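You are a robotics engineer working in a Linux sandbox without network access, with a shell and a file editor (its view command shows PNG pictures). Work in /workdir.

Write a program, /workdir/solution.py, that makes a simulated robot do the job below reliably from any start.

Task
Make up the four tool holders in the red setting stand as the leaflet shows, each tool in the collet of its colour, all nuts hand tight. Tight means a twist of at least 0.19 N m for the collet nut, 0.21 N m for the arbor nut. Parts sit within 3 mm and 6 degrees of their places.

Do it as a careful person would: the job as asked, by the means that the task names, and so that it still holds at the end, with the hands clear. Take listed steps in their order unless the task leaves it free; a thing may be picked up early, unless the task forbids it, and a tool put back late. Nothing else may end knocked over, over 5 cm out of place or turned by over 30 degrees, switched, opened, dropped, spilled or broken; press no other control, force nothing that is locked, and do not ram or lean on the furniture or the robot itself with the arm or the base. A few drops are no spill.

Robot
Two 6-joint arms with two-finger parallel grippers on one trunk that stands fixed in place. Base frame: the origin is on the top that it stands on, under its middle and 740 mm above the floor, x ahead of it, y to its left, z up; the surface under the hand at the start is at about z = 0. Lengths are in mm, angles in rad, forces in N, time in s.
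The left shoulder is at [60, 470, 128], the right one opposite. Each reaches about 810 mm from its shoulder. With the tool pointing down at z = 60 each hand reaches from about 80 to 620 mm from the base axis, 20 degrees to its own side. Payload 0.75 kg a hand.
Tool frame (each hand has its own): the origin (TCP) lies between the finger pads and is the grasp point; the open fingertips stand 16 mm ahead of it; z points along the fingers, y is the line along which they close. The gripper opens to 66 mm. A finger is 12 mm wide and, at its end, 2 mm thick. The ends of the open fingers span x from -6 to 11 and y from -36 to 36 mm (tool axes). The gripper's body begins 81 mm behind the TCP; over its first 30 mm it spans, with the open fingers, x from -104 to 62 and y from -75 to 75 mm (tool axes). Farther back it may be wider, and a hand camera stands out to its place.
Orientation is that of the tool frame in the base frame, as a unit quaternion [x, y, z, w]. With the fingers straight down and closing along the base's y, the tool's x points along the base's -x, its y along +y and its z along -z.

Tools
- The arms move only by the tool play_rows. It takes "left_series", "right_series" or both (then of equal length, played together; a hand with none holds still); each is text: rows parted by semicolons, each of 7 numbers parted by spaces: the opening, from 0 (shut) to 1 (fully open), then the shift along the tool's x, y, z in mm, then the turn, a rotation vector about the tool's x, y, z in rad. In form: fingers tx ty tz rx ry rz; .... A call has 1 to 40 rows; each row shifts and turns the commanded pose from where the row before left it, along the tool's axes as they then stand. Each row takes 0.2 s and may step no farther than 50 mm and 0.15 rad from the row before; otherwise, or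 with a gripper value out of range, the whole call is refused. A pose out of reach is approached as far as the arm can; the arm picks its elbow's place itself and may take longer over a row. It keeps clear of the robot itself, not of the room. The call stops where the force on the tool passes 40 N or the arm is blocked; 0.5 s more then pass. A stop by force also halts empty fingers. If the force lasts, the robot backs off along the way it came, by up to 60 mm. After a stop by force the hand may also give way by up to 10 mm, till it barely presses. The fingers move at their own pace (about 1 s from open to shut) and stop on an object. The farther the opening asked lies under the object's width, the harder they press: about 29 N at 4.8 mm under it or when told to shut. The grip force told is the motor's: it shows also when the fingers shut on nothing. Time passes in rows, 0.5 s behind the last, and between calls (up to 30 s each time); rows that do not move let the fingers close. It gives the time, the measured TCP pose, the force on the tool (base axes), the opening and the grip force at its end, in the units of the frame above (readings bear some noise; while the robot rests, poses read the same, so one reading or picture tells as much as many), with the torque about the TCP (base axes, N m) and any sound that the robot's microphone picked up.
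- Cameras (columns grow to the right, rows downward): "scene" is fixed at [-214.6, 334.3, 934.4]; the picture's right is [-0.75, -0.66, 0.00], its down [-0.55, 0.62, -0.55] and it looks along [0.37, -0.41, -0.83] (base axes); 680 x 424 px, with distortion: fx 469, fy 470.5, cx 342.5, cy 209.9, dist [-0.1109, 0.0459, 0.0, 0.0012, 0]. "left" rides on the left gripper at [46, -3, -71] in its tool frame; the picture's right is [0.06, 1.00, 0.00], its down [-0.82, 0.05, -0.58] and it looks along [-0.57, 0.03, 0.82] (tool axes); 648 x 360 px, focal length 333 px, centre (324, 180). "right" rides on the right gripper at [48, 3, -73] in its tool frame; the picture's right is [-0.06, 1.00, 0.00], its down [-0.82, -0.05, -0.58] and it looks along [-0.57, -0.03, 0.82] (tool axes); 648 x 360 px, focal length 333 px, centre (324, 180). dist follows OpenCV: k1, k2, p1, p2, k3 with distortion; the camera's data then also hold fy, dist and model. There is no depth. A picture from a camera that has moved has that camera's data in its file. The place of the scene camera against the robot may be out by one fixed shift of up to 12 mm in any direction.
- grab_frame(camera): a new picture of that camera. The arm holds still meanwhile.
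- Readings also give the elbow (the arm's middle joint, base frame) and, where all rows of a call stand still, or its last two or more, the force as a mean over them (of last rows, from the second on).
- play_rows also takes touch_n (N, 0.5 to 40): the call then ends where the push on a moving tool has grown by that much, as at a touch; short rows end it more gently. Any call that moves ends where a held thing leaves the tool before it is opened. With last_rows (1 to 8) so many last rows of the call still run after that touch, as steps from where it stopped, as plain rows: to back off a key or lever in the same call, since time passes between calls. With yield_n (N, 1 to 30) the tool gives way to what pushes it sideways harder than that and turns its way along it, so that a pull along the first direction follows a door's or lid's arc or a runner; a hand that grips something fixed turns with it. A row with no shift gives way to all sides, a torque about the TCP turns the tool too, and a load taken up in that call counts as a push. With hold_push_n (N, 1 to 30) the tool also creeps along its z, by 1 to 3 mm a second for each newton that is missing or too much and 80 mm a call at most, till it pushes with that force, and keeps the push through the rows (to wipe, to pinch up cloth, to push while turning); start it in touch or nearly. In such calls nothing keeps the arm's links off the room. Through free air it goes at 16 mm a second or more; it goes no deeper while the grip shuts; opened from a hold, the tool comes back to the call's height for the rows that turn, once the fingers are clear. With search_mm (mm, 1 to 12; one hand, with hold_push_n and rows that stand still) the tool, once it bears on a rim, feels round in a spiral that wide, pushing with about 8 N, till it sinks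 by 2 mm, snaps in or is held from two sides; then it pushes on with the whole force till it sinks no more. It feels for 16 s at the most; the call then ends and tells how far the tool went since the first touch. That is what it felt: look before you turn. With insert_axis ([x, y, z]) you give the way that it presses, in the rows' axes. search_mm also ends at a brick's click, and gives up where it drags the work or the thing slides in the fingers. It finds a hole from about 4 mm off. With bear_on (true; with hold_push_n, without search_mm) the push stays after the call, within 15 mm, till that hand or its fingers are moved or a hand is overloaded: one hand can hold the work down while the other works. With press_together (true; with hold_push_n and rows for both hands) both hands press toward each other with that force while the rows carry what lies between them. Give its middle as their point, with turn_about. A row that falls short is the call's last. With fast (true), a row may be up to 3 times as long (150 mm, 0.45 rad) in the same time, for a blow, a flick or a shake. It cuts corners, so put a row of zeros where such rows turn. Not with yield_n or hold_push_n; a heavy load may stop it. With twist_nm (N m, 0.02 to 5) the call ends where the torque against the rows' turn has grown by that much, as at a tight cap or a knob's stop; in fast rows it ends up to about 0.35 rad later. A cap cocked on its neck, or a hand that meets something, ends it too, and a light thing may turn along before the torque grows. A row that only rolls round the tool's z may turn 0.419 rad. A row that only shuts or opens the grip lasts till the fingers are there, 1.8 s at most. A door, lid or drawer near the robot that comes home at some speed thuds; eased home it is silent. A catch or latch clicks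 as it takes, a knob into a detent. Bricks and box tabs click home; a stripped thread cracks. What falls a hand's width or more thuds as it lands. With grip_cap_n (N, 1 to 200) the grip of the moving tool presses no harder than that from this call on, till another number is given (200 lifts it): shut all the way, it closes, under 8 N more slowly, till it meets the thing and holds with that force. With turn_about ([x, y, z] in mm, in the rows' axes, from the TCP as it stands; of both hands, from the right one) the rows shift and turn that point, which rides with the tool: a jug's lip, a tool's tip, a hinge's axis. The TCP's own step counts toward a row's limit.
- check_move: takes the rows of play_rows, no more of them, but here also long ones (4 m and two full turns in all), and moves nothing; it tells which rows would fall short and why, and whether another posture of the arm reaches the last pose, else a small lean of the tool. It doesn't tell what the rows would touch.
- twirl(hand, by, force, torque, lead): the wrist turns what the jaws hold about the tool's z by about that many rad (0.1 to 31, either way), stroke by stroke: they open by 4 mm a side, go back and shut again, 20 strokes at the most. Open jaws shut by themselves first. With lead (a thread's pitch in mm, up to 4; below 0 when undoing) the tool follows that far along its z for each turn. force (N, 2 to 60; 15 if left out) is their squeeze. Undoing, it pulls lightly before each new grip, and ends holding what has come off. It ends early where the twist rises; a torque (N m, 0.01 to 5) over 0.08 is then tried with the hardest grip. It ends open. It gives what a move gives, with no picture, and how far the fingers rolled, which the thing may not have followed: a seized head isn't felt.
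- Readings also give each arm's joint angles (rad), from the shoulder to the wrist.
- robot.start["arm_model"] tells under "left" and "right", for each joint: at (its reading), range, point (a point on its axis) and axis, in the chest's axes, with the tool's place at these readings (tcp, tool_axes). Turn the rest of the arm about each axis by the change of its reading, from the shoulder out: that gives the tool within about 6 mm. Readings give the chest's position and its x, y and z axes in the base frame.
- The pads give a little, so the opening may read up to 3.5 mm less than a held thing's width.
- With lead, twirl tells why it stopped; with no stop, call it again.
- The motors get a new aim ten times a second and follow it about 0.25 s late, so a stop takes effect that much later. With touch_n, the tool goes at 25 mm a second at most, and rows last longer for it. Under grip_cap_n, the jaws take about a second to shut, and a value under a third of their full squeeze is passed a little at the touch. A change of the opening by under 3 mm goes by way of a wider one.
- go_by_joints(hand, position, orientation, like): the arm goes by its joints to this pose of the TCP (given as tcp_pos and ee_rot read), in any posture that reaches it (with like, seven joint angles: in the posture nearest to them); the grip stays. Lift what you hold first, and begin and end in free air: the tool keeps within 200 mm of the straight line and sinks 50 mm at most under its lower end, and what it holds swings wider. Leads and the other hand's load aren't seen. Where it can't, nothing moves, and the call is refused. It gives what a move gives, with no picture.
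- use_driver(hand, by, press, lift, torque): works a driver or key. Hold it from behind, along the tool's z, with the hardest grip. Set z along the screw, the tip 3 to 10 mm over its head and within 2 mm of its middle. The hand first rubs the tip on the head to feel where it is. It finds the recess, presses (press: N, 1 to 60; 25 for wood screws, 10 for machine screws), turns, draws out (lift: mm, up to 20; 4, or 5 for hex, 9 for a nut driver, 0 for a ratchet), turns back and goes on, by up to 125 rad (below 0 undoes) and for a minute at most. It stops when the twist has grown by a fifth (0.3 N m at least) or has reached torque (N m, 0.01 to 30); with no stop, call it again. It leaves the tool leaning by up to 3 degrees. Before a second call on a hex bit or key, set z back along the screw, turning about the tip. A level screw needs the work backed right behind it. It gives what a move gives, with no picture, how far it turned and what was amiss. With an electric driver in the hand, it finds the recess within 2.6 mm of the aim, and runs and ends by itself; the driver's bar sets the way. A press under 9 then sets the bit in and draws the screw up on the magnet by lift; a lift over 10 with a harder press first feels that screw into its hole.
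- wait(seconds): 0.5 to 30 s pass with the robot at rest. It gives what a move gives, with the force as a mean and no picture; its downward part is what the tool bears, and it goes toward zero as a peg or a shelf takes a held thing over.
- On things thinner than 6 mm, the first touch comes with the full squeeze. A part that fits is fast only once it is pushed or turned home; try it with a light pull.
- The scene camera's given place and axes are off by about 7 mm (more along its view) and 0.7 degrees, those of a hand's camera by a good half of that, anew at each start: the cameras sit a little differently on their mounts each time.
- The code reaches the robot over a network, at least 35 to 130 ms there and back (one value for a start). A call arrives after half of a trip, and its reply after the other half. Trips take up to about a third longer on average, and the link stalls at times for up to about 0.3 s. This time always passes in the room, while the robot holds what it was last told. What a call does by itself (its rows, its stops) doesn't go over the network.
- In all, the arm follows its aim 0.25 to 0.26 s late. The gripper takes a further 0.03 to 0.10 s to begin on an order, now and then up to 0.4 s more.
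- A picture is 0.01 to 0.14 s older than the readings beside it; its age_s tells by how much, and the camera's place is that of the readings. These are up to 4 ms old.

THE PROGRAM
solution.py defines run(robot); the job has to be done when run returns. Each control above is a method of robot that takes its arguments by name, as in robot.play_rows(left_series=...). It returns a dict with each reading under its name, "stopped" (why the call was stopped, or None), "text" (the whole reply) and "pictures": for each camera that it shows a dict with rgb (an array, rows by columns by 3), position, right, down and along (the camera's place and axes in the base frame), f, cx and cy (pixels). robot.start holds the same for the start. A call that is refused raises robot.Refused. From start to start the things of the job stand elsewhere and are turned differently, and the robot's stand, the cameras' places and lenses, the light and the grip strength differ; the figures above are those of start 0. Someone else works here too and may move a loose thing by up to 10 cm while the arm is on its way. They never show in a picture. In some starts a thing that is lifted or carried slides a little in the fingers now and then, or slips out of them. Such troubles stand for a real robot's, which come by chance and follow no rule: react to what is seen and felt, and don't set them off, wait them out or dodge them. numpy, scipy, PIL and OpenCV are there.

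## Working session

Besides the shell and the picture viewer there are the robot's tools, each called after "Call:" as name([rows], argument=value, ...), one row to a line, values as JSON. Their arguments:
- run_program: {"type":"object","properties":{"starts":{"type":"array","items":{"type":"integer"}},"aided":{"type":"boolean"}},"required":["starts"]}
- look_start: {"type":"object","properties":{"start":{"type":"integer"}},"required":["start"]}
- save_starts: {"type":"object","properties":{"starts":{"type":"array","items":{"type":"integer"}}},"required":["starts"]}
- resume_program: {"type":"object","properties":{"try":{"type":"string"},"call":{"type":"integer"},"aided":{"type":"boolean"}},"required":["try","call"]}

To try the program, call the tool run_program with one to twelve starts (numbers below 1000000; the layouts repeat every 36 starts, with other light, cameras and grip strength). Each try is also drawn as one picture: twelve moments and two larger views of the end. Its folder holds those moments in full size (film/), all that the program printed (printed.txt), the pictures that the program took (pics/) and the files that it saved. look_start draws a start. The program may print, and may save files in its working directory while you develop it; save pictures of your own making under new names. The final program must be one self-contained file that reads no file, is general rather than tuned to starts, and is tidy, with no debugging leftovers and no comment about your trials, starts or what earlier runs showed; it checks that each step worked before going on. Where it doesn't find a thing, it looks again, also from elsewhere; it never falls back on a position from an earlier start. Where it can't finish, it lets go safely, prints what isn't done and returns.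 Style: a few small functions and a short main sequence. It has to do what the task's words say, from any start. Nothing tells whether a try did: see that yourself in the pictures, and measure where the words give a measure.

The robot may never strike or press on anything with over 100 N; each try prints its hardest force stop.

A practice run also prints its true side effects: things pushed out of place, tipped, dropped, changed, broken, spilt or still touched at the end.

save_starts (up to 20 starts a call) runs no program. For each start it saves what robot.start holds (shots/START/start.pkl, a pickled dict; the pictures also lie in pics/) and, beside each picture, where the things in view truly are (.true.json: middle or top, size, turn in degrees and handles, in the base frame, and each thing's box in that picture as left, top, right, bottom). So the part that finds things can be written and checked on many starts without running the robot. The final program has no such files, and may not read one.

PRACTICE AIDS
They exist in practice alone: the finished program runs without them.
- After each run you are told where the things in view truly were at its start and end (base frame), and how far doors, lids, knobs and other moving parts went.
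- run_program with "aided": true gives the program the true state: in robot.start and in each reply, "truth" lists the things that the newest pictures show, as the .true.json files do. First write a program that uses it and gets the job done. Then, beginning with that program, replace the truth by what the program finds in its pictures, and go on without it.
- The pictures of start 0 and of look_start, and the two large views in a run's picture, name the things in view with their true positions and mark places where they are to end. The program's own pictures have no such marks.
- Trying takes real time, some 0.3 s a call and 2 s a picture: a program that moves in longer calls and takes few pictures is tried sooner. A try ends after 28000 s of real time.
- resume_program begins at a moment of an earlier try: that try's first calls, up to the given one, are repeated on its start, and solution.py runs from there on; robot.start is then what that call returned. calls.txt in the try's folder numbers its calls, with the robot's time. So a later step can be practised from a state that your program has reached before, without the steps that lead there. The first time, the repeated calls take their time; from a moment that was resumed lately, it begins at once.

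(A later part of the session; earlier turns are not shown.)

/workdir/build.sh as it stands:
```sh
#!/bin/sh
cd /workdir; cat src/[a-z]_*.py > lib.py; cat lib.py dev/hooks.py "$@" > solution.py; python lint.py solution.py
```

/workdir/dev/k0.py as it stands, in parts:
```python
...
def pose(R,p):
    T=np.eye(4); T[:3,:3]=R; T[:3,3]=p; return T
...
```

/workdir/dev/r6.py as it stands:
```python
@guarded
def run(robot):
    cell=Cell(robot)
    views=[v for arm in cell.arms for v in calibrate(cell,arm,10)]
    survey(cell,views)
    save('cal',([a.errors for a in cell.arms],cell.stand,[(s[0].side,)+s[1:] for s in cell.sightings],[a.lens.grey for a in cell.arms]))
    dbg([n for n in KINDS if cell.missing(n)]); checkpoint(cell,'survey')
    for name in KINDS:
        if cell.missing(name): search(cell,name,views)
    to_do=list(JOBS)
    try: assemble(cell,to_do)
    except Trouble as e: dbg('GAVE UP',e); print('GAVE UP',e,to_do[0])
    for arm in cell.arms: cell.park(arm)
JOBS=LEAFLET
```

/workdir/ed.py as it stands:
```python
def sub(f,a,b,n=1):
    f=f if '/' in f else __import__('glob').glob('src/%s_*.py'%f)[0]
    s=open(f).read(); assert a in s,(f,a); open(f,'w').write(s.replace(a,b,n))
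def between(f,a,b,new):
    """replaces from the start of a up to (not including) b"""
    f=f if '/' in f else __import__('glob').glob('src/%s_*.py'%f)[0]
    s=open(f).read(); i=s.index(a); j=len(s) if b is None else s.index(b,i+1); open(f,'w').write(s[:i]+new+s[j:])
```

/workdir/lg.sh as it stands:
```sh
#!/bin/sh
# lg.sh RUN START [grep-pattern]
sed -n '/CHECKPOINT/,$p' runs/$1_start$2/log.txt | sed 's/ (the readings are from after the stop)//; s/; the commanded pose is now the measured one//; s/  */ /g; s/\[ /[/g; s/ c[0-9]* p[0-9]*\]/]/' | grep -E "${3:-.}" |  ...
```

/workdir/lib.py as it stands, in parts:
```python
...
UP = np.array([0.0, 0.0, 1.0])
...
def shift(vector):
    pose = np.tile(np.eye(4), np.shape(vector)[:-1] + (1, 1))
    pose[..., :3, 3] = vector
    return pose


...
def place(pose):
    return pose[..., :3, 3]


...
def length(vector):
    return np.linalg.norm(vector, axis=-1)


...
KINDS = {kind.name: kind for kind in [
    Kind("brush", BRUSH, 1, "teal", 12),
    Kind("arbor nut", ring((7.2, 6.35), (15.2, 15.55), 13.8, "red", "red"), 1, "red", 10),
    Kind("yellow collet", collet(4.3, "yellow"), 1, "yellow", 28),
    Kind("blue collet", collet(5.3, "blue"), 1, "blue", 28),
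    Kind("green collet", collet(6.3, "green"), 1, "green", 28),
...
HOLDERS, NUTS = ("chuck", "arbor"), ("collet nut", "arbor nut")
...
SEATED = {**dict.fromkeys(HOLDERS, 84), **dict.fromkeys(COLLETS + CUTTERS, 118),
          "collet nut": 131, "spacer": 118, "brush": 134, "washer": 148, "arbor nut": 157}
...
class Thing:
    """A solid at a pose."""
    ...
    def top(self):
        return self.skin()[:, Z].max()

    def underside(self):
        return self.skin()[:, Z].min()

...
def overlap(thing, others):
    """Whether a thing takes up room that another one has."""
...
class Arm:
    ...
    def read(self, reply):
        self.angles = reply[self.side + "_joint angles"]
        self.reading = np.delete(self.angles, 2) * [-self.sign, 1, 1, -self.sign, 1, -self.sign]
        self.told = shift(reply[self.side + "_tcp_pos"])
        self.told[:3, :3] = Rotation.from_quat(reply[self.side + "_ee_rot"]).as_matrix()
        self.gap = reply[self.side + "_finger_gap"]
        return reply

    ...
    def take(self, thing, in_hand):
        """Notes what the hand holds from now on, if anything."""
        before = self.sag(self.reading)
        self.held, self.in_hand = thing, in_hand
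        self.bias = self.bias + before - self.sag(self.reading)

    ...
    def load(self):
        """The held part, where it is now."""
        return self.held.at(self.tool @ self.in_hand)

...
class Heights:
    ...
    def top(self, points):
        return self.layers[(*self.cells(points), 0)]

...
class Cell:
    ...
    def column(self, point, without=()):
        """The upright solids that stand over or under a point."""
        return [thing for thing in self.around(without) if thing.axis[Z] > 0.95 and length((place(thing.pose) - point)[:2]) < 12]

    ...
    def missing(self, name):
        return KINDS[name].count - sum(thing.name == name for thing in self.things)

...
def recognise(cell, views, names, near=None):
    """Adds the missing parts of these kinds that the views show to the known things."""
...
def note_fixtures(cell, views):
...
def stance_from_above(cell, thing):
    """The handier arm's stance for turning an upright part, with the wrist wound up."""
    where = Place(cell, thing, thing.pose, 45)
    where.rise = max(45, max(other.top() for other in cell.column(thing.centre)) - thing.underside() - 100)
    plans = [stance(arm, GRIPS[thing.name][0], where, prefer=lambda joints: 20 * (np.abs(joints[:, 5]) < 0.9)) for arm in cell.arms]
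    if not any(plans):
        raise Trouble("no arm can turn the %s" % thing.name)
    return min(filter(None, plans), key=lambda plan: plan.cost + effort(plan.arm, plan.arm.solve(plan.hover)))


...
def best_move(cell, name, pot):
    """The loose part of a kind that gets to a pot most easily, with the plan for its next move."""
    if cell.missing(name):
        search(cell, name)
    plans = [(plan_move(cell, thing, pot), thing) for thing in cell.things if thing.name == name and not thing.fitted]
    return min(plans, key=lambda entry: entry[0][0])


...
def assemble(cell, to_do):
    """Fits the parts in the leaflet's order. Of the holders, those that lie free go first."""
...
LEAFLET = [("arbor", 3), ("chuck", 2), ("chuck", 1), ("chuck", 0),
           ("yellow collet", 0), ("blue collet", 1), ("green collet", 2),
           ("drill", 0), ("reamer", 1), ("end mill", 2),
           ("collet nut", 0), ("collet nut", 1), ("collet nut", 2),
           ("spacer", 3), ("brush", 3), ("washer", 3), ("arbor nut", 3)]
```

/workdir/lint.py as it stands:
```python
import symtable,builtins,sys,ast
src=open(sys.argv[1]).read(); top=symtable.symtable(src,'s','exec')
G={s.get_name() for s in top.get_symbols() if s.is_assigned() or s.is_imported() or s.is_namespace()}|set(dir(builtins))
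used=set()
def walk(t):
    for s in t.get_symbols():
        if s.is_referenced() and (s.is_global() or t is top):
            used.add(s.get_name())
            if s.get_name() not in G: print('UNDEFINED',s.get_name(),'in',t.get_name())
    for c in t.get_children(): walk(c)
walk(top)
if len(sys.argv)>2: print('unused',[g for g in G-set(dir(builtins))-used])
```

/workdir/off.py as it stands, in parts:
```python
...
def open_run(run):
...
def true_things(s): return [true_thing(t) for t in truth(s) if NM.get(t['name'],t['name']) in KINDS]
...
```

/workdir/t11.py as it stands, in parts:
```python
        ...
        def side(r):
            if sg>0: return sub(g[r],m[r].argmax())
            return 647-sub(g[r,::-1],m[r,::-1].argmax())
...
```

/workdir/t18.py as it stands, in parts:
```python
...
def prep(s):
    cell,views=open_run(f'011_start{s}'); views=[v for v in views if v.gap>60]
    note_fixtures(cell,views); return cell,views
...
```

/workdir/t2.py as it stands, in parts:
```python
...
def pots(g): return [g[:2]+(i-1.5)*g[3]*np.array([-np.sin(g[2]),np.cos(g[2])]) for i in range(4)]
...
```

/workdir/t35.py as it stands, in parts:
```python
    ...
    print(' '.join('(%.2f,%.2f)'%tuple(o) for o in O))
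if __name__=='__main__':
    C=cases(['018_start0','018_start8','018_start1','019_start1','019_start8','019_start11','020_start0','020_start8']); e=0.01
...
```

```bash
cd /workdir && python - <<'E'
from ed import *
sub('j','''    where.rise = max(45, max(other.top() for other in cell.column(thing.centre)) - thing.underside() - 100)
''','')
s=open('dev/r6.py').read()
s=s.replace("JOBS=LEAFLET","""JOBS=LEAFLET
if _os.getcwd().endswith(('start0','start3')): JOBS=LEAFLET[:1]+LEAFLET[-4:]+[('chuck',1),('blue collet',1),('reamer',1),('collet nut',1)]""")
open('dev/r6.py','w').write(s)
E
./build.sh dev/r6.py
cat > t25.py <<'E'
from off import *
import lib,sys
lib.dbg=lambda *a:None
def surveyed(s):
    f='tmp/things3_%d.pkl'%s; cell,views=open_run(f'011_start{s}'); views=[v for v in views if v.gap>60]
    if os.path.exists(f):
        cell.slabs,cell.board,cell.rack_pots,cell.sockets,T=pickle.load(open(f,'rb')); cell.things=[Thing(n,KINDS[n].solid,p) for n,p in T]; cell.surveyed=True
    else:
        note_fixtures(cell,views); recognise(cell,views,KINDS)
        print('missing',[n for n in KINDS if cell.missing(n)],end=' ')
        for t in true_things(s):
            if cell.missing(t.name) and not overlap(t,cell.things): cell.things.append(t)
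        pickle.dump((cell.slabs,cell.board,cell.rack_pots,cell.sockets,[(t.name,t.pose) for t in cell.things]),open(f,'wb'))
    return cell,views
def fake_fit(cell,name,pot):
    print('|',name[:3]+(str(cell.pots.index(pot)) if name=='chuck' else ''),end=' ')
    for k in range(3):
        (c,take,where),t=best_move(cell,name,pot); final=length((place(where.pose)-place(pot.pose))[:2])<1
        if take is None or c>999: print('FAIL',end=''); final=True
        else: print('%s%s%d/%.0f'%(take.arm.side[0].upper(),'h%d:'%take.grip.height if name in HOLDERS and take.grip.height!=10 else '',round(np.degrees(take.grip.tilt)),c),end='' if final else '>P ' if where.column else '>T ')
        t.pose=where.pose
        if final:
            t.fitted=True; t.pose=pot.pose@shift(SEATED[name]*UP)
            if name in HOLDERS+NUTS:
                try: stance_from_above(cell,t)
                except Trouble: print('NOTURN',end='')
            break
lib.fit=fake_fit
if __name__=='__main__':
  for s in map(int,sys.argv[1:]):
    cell,views=surveyed(s); print('start',s,place(cell.stand).round()[:2],end=' '); t0=time.time()
    assemble(cell,list(LEAFLET))
    print(' %.0fs'%(time.time()-t0))
E
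(timeout 550 python t25.py 0 1 2 3 4 5 > tmp/o1.txt 2>&1 &) ; timeout 550 python t25.py 6 7 8 9 10 11 > tmp/o2.txt 2>&1; sleep 20; cat tmp/o1.txt tmp/o2.txt
```

```text
UNDEFINED self in top
UNDEFINED self in top
UNDEFINED points in top
missing [] start 0 [292.  28.] | arb L-50/10| chu2 L-40/5| chu1 L-60/14| chu0 L-80/25| yel R-36/3| blu R24/2| gre R0/0| dri R-48/4| rea R24/2| end R0/0| col R0/3>T L0/0| col R0/3>T L0/0| col R0/0| spa R0/0| bru R0/0| was R0/0| arb R0/0 32s
missing ['chuck'] start 1 [297. -70.] | arb L90/15>P Rh39:24/4| chu2 R-60/9| chu1 L-40/8| chu0 L90/13| yel R12/1| blu R0/0| gre R0/0| dri R24/2| rea R0/0| end R0/0| col R0/3>T L0/0| col R0/0| col R0/0| spa R0/0| bru R0/0| was R0/0| arb R0/0 22s
missing ['end mill'] start 2 [299.  79.] | chu2 L-50/5| chu1 L-50/6| chu0 L-80/6| arb L-120/18>T L-40/6| yel L0/0| blu R-36/3| gre R12/1| dri R-60/6| rea R-36/4| end R24/2| col R0/3>T L0/0| col R0/3>T L0/0| col R0/3>T L0/0| spa R0/0| bru R0/0| was R0/0| arb R0/0 13s
missing ['reamer'] start 3 [298. 132.] | arb L-70/6| chu2 L-40/3| chu1 L-70/6| chu0 L-80/7| yel L-24/3| blu R-48/5| gre R24/2| dri R90/16| rea R-48/5| end R24/2| col R0/3>T L0/0| col R0/3>T L0/0| col R0/3>T L0/0| spa R0/0| bru R0/0| was R0/0| arb R0/0 10s
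missing ['arbor'] start 4 [297.  79.] | chu2 L90/7| chu1 L90/9| arb L-70/14| chu0 Lh-16:120/48>T L90/8| yel L0/0| blu L0/0| gre R12/1| dri R-60/6| rea R-36/3| end R12/1| col R0/3>T L0/0| col R0/3>T L0/0| col R0/3>T L0/0| spa R0/0| bru R0/0| was R0/0| arb R0/0 21s
missing [] start 5 [245.  80.] | chu2 L-70/6| chu1 L-70/8| chu0 L-80/10| arb L-60/21| yel R-48/6| blu R-24/2| gre L0/0| dri R-60/6| rea R-36/3| end R12/1| col R0/4>T L0/1| col R0/4>T L0/1| col R0/2| spa R0/0| bru R0/0| was R0/0| arb R0/0 13s
missing [] start 6 [238.  82.] | chu2 L-60/5| chu1 L90/7| arb L90/21| chu0 Lh36:-90/27| yel L0/1| blu R-24/2| gre R0/1| dri R-60/6| rea R-36/3| end R12/1| col R0/4>T L0/0| col R0/4>T L0/0| col R0/2| spa R0/0| bru R0/0| was R0/0| arb R0/0 19s
missing ['chuck'] start 7 [247.  80.] | arb L90/12>P Lh39:12/2| chu2 Lh41:0/1| chu1 L90/7| chu0 L-80/8| yel R-48/5| blu R-24/2| gre R0/0| dri R-60/6| rea R-36/3| end R12/1| col R0/4>T L0/1| col R0/4>T L0/1| col R0/2| spa R0/0| bru R0/0| was R0/0| arb R0/0 13s
missing [] start 8 [300. -71.] | arb L-50/10>P Rh39:0/0| chu2 R-70/6| chu1 R90/9| chu0 L-80/8| yel R12/1| blu R0/0| gre R0/0| dri R24/2| rea R0/0| end R0/0| col R0/3>T L0/0| col R0/0| col R0/0| spa R0/0| bru R0/0| was R0/0| arb R0/0 23s
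missing ['collet nut', 'reamer'] start 9 [288. 130.] | arb L-80/10| chu2 L-60/5| chu1 L-80/12| chu0 L90/10| yel L0/0| blu R-48/5| gre L0/1| dri R-24/5>P L0/0| rea R-48/5| end R24/2| col R0/3>T L0/0| col R0/3>T L0/0| col R0/3>T L0/0| spa R0/0| bru R0/0| was R0/0| arb R0/0 28s
missing [] start 10 [298.  29.] | arb L90/12>P Rh39:0/0| chu2 L90/10| chu1 L-70/11| chu0 L90/14| yel R-36/4| blu L0/1| gre R12/1| dri R-48/4| rea R24/2| end R0/0| col R0/3>T L0/0| col R0/3>T L0/0| col R0/0| spa R0/0| bru R0/0| was R0/0| arb R0/0 27s
missing [] start 11 [298. -69.] | arb L-40/8>P Rh39:0/0| chu2 R-60/5| chu1 L-80/9| chu0 L90/9| yel R12/1| blu R0/0| gre R0/1| dri R24/2| rea R0/0| end R0/0| col R0/3>T L0/0| col R0/0| col R0/0| spa R0/0| bru R0/0| was R0/0| arb R0/0 19s
```

Call:
run_program(starts=[0,3,1,8,11,9], aided=true)

```text
start 0: the program ran to its end; ended at 1176 s after 660 calls; force stops 0; side effects: none; picture: runs/021_start0/film.png
truly, at the start (base frame, mm): collet chuck middle [167.0, 158.0, 22.0], turned -90.0 degrees; yellow collet middle [491.0, -497.0, 17.0], turned -177.0 degrees; drill middle [415.0, -369.0, 56.0], turned -88.0 degrees; collet chuck middle [185.0, 236.0, 22.0], turned 129.0 degrees; blue collet middle [502.0, -370.0, 17.0], turned 143.0 degrees; reamer middle [410.0, -225.0, 58.0], turned -88.0 degrees; collet chuck middle [376.0, -5.0, 20.0], turned 145.0 degrees; green collet middle [438.0, -116.0, 17.0], turned -142.0 degrees; end mill middle [412.0, -297.0, 50.0], turned -88.0 degrees; brush arbor middle [373.0, 217.0, 23.0], turned -111.0 degrees; spacer sleeve middle [206.0, -205.0, 32.0], turned -88.0 degrees; deburring brush middle [208.0, -275.0, 31.0], turned -88.0 degrees; brush washer middle [211.0, -348.0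, 29.0], turned -88.0 degrees; collet nut middle [356.0, -210.0, 35.0], turned 162.0 degrees; collet nut middle [293.0, -302.0, 35.0], turned -88.0 degrees; collet nut middle [307.0, -393.0, 35.0], turned -164.0 degrees
truly, at the end (base frame, mm): collet chuck middle [295.0, 72.0, 77.0], turned 89.0 degrees; yellow collet middle [491.0, -497.0, 17.0], turned -177.0 degrees; drill middle [415.0, -369.0, 56.0], turned -88.0 degrees; collet chuck middle [185.0, 236.0, 22.0], turned 129.0 degrees; blue collet middle [295.0, 72.0, 135.0], turned 59.0 degrees; reamer middle [295.0, 72.0, 168.0], turned -64.0 degrees; collet chuck middle [376.0, -5.0, 20.0], turned 145.0 degrees; green collet middle [438.0, -116.0, 17.0], turned -142.0 degrees; end mill middle [412.0, -297.0, 50.0], turned -88.0 degrees; brush arbor middle [295.0, -97.0, 91.0], turned -89.0 degrees; deburring brush middle [295.0, -97.0, 141.0], turned -77.0 degrees; brush washer middle [295.0, -97.0, 152.0], turned 37.0 degrees; collet nut middle [356.0, -210.0, 35.0], turned 162.0 degrees; collet nut middle [295.0, 72.0, 145.0], turned 98.0 degrees; collet nut middle [307.0, -393.0, 35.0], turned -164.0 degrees; arbor nut middle [295.0, -97.0, 164.0], turned 127.0 degrees
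Starting over: the left hand was stopped
EXC Refused('1.00152 is not a number from 0 to 1')

start 3: the program ran to its end; ended at 2222 s after 2345 calls; force stops 0; side effects: none; picture: runs/021_start3/film.png
truly, at the start (base frame, mm): collet chuck middle [423.0, 271.0, 22.0], turned -147.0 degrees; yellow collet middle [371.0, -28.0, 17.0], turned 0.0 degrees; drill middle [443.0, -275.0, 56.0], turned -91.0 degrees; collet chuck middle [312.0, 593.0, 23.0], turned 34.0 degrees; blue collet middle [598.0, -166.0, 17.0], turned -53.0 degrees; reamer middle [446.0, -131.0, 58.0], turned -91.0 degrees; collet chuck middle [441.0, 147.0, 22.0], turned 132.0 degrees; green collet middle [476.0, -368.0, 17.0], turned -62.0 degrees; end mill middle [444.0, -203.0, 50.0], turned -91.0 degrees; brush arbor middle [194.0, 233.0, 22.0], turned -72.0 degrees; spacer sleeve middle [222.0, -112.0, 32.0], turned -7.0 degrees; deburring brush middle [242.0, -169.0, 31.0], turned -91.0 degrees; brush washer middle [241.0, -242.0, 29.0], turned -91.0 degrees; collet nut middle [326.0, -129.0, 35.0], turned -91.0 degrees; collet nut middle [324.0, -201.0, 35.0], turned -91.0 degrees; collet nut middle [300.0, -280.0, 35.0], turned 28.0 degrees
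truly, at the end (base frame, mm): collet chuck middle [423.0, 271.0, 22.0], turned -147.0 degrees; yellow collet middle [371.0, -28.0, 17.0], turned 0.0 degrees; drill middle [443.0, -275.0, 56.0], turned -91.0 degrees; collet chuck middle [312.0, 593.0, 23.0], turned 34.0 degrees; blue collet middle [598.0, -166.0, 17.0], turned -53.0 degrees; reamer middle [446.0, -131.0, 58.0], turned -91.0 degrees; collet chuck middle [441.0, 147.0, 22.0], turned 132.0 degrees; green collet middle [476.0, -368.0, 17.0], turned -62.0 degrees; end mill middle [444.0, -203.0, 50.0], turned -91.0 degrees; brush arbor middle [194.0, 233.0, 22.0], turned -72.0 degrees; spacer sleeve middle [222.0, -112.0, 32.0], turned -7.0 degrees; deburring brush middle [242.0, -169.0, 31.0], turned -91.0 degrees; brush washer middle [241.0, -242.0, 29.0], turned -91.0 degrees; collet nut middle [326.0, -129.0, 35.0], turned -91.0 degrees; collet nut middle [324.0, -201.0, 35.0], turned -91.0 degrees; collet nut middle [300.0, -280.0, 35.0], turned 28.0 degrees
Starting over: the arbor is not to be found
Starting over: the arbor is not to be found
Starting over: the arbor is not to be found
Starting over: the arbor is not to be found
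Starting over: the arbor is not to be found
Starting over: the arbor is not to be found
Starting over: the arbor is not to be found
Starting over: the arbor is not to be found
Starting over: the arbor is not to be found
Starting over: the arbor is not to be found
GAVE UP the arbor could not be fitted ('arbor', 3)

start 1: the program ran to its end; ended at 1081 s after 871 calls; force stops 0; side effects: ts tool0 is still touched; picture: runs/021_start1/film.png
truly, at the start (base frame, mm): collet chuck middle [354.0, 326.0, 22.0], turned 114.0 degrees; yellow collet middle [165.0, -159.0, 17.0], turned -92.0 degrees; drill middle [435.0, -464.0, 56.0], turned -90.0 degrees; collet chuck middle [216.0, 7.0, 22.0], turned -85.0 degrees; blue collet middle [511.0, -454.0, 17.0], turned 13.0 degrees; reamer middle [435.0, -320.0, 58.0], turned -90.0 degrees; collet chuck middle [403.0, 3.0, 20.0], turned 42.0 degrees; green collet middle [392.0, -564.0, 17.0], turned -131.0 degrees; end mill middle [435.0, -392.0, 50.0], turned -90.0 degrees; brush arbor middle [77.0, 214.0, 22.0], turned 165.0 degrees; spacer sleeve middle [232.0, -292.0, 32.0], turned -90.0 degrees; deburring brush middle [242.0, -355.0, 31.0], turned 163.0 degrees; brush washer middle [232.0, -435.0, 29.0], turned -90.0 degrees; collet nut middle [369.0, -310.0, 35.0], turned 139.0 degrees; collet nut middle [315.0, -392.0, 35.0], turned -90.0 degrees; collet nut middle [294.0, -484.0, 35.0], turned 151.0 degrees
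truly, at the end (base frame, mm): collet chuck middle [295.0, -27.0, 77.0], turned -91.0 degrees; yellow collet middle [295.0, 58.0, 135.0], turned -96.0 degrees; drill middle [295.0, 58.0, 166.0], turned -151.0 degrees; collet chuck middle [295.0, 58.0, 77.0], turned 89.0 degrees; blue collet middle [295.0, -27.0, 135.0], turned 114.0 degrees; reamer middle [295.0, -27.0, 168.0], turned -46.0 degrees; collet chuck middle [295.0, -112.0, 77.0], turned 90.0 degrees; green collet middle [294.0, -112.0, 135.0], turned -60.0 degrees; end mill middle [294.0, -112.0, 160.0], turned -113.0 degrees; brush arbor middle [295.0, -197.0, 91.0], turned 89.0 degrees; spacer sleeve middle [232.0, -292.0, 32.0], turned -90.0 degrees; deburring brush middle [242.0, -355.0, 31.0], turned 163.0 degrees; brush washer middle [232.0, -435.0, 29.0], turned -90.0 degrees; collet nut middle [369.0, -310.0, 35.0], turned 139.0 degrees; collet nut middle [295.0, 58.0, 144.0], turned -40.0 degrees; collet nut middle [294.0, -484.0, 35.0], turned 151.0 degrees
Starting over: the fingers missed the arbor
Starting over: the fingers do not get around the arbor
Starting over: the fingers do not get around the arbor
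Starting over: the left hand was stopped
EXC Refused('1.00303 is not a number from 0 to 1')

start 8: the program ran to its end; ended at 2488 s after 2415 calls; force stops 0; side effects: none; picture: runs/021_start8/film.png
truly, at the start (base frame, mm): collet chuck middle [420.0, 26.0, 22.0], turned -172.0 degrees; yellow collet middle [529.0, -499.0, 17.0], turned 9.0 degrees; drill middle [443.0, -453.0, 56.0], turned -86.0 degrees; collet chuck middle [223.0, 13.0, 24.0], turned 8.0 degrees; blue collet middle [455.0, -562.0, 17.0], turned -23.0 degrees; reamer middle [434.0, -309.0, 58.0], turned -86.0 degrees; collet chuck middle [372.0, -58.0, 22.0], turned 28.0 degrees; green collet middle [179.0, -74.0, 17.0], turned -4.0 degrees; end mill middle [439.0, -381.0, 50.0], turned -86.0 degrees; brush arbor middle [233.0, 379.0, 22.0], turned -95.0 degrees; deburring brush middle [234.0, -365.0, 31.0], turned -86.0 degrees; brush washer middle [239.0, -438.0, 29.0], turned -86.0 degrees; collet nut middle [314.0, -317.0, 35.0], turned -86.0 degrees; collet nut middle [342.0, -378.0, 35.0], turned 29.0 degrees; collet nut middle [332.0, -485.0, 35.0], turned 10.0 degrees; arbor nut middle [243.0, -496.0, 31.0], turned -86.0 degrees
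truly, at the end (base frame, mm): collet chuck middle [420.0, 26.0, 22.0], turned -172.0 degrees; yellow collet middle [529.0, -499.0, 17.0], turned 9.0 degrees; drill middle [443.0, -453.0, 56.0], turned -86.0 degrees; collet chuck middle [223.0, 13.0, 24.0], turned 8.0 degrees; blue collet middle [455.0, -562.0, 17.0], turned -23.0 degrees; reamer middle [434.0, -309.0, 58.0], turned -86.0 degrees; collet chuck middle [372.0, -58.0, 22.0], turned 28.0 degrees; green collet middle [179.0, -74.0, 17.0], turned -4.0 degrees; end mill middle [439.0, -381.0, 50.0], turned -86.0 degrees; brush arbor middle [293.0, -22.0, 108.0], turned -121.0 degrees; spacer sleeve middle [229.0, -295.0, 32.0], turned -86.0 degrees; deburring brush middle [234.0, -365.0, 31.0], turned -86.0 degrees; brush washer middle [239.0, -438.0, 29.0], turned -86.0 degrees; collet nut middle [314.0, -317.0, 35.0], turned -86.0 degrees; collet nut middle [342.0, -378.0, 35.0], turned 29.0 degrees; collet nut middle [332.0, -485.0, 35.0], turned 10.0 degrees
Starting over: the left hand was stopped
Starting over: the arbor is not to be found
Starting over: the arbor is not to be found
Starting over: the arbor is not to be found
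Starting over: the arbor is not to be found
Starting over: the arbor is not to be found
Starting over: the arbor is not to be found
Starting over: the arbor is not to be found
Starting over: the arbor is not to be found
GAVE UP the arbor could not be fitted ('arbor', 3)

start 11: the program ran to its end; ended at 1233 s after 1012 calls; force stops 0; side effects: none; picture: runs/021_start11/film.png
truly, at the start (base frame, mm): collet chuck middle [207.0, -72.0, 22.0], turned 21.0 degrees; yellow collet middle [172.0, -164.0, 17.0], turned 155.0 degrees; collet chuck middle [398.0, 32.0, 22.0], turned -15.0 degrees; blue collet middle [416.0, -564.0, 17.0], turned 36.0 degrees; reamer middle [453.0, -323.0, 58.0], turned -90.0 degrees; collet chuck middle [241.0, 360.0, 22.0], turned -5.0 degrees; green collet middle [391.0, -150.0, 17.0], turned 174.0 degrees; end mill middle [453.0, -395.0, 50.0], turned -90.0 degrees; brush arbor middle [507.0, 321.0, 23.0], turned -133.0 degrees; spacer sleeve middle [250.0, -295.0, 32.0], turned -90.0 degrees; deburring brush middle [250.0, -365.0, 31.0], turned -90.0 degrees; brush washer middle [250.0, -438.0, 29.0], turned -90.0 degrees; collet nut middle [333.0, -323.0, 35.0], turned -90.0 degrees; collet nut middle [346.0, -403.0, 35.0], turned 100.0 degrees; collet nut middle [330.0, -487.0, 35.0], turned 106.0 degrees; arbor nut middle [250.0, -497.0, 31.0], turned -90.0 degrees
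truly, at the end (base frame, mm): collet chuck middle [295.0, -113.0, 77.0], turned 91.0 degrees; yellow collet middle [295.0, 57.0, 135.0], turned 149.0 degrees; drill middle [295.0, 57.0, 166.0], turned -37.0 degrees; collet chuck middle [295.0, 57.0, 77.0], turned -91.0 degrees; blue collet middle [295.0, -27.0, 135.0], turned 89.0 degrees; reamer middle [295.0, -27.0, 168.0], turned -4.0 degrees; collet chuck middle [295.0, -27.0, 77.0], turned 89.0 degrees; green collet middle [295.0, -113.0, 135.0], turned -156.0 degrees; end mill middle [295.0, -112.0, 160.0], turned -45.0 degrees; brush arbor middle [295.0, -197.0, 91.0], turned -90.0 degrees; spacer sleeve middle [250.0, -295.0, 32.0], turned -90.0 degrees; deburring brush middle [250.0, -365.0, 31.0], turned -90.0 degrees; brush washer middle [250.0, -438.0, 29.0], turned -90.0 degrees; collet nut middle [295.0, 57.0, 142.0], turned -44.0 degrees; collet nut middle [295.0, -27.0, 147.0], turned -131.0 degrees; collet nut middle [330.0, -487.0, 35.0], turned 106.0 degrees
Starting over: the left arm was stopped on its way
Starting over: the fingers do not get around the chuck
Starting over: the right hand was stopped
EXC Refused('1.00303 is not a number from 0 to 1')

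start 9: the program ran to its end; ended at 3014 s after 2964 calls; force stops 0; side effects: none; picture: runs/021_start9/film.png
truly, at the start (base frame, mm): collet chuck middle [384.0, 229.0, 22.0], turned -100.0 degrees; yellow collet middle [422.0, 55.0, 17.0], turned 177.0 degrees; drill middle [413.0, -292.0, 56.0], turned -87.0 degrees; collet chuck middle [445.0, 205.0, 23.0], turned -66.0 degrees; blue collet middle [496.0, -177.0, 17.0], turned -154.0 degrees; reamer middle [406.0, -148.0, 58.0], turned -87.0 degrees; collet chuck middle [271.0, 404.0, 22.0], turned -111.0 degrees; green collet middle [379.0, 153.0, 18.0], turned 16.0 degrees; end mill middle [410.0, -220.0, 50.0], turned -87.0 degrees; brush arbor middle [504.0, 511.0, 22.0], turned 76.0 degrees; spacer sleeve middle [202.0, -130.0, 32.0], turned -87.0 degrees; deburring brush middle [206.0, -200.0, 31.0], turned -87.0 degrees; brush washer middle [209.0, -273.0, 29.0], turned -87.0 degrees; collet nut middle [287.0, -154.0, 35.0], turned -87.0 degrees; collet nut middle [290.0, -226.0, 35.0], turned -87.0 degrees; collet nut middle [341.0, -304.0, 35.0], turned -134.0 degrees
truly, at the end (base frame, mm): collet chuck middle [384.0, 229.0, 22.0], turned -100.0 degrees; yellow collet middle [432.0, 44.0, 12.0], turned -146.0 degrees; drill middle [413.0, -292.0, 56.0], turned -87.0 degrees; collet chuck middle [445.0, 205.0, 23.0], turned -66.0 degrees; reamer middle [406.0, -148.0, 58.0], turned -87.0 degrees; collet chuck middle [393.0, 62.0, 20.0], turned 144.0 degrees; green collet middle [379.0, 153.0, 18.0], turned 16.0 degrees; end mill middle [410.0, -220.0, 50.0], turned -87.0 degrees; spacer sleeve middle [202.0, -130.0, 32.0], turned -87.0 degrees; deburring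 brush middle [206.0, -200.0, 31.0], turned -87.0 degrees; brush washer middle [209.0, -273.0, 29.0], turned -87.0 degrees; collet nut middle [287.0, -154.0, 35.0], turned -87.0 degrees; collet nut middle [290.0, -226.0, 35.0], turned -87.0 degrees; collet nut middle [341.0, -304.0, 35.0], turned -134.0 degrees; arbor nut middle [226.0, -332.0, 31.0], turned -165.0 degrees; holder carrier middle [380.0, 459.0, 40.0], turned -77.0 degrees
Starting over: the left hand was stopped
Starting over: the arbor was not where it had been
Starting over: the fingers do not get around the arbor
Starting over: the arbor was not where it had been
Starting over: the chuck is not to be found
Starting over: the chuck is not to be found
Starting over: the chuck is not to be found
Starting over: the chuck is not to be found
Starting over: the chuck is not to be found
Starting over: the chuck is not to be found
Starting over: the chuck is not to be found
Starting over: the chuck is not to be found
Starting over: the chuck is not to be found
Starting over: the chuck is not to be found
GAVE UP the chuck could not be fitted ('chuck', 2)
```

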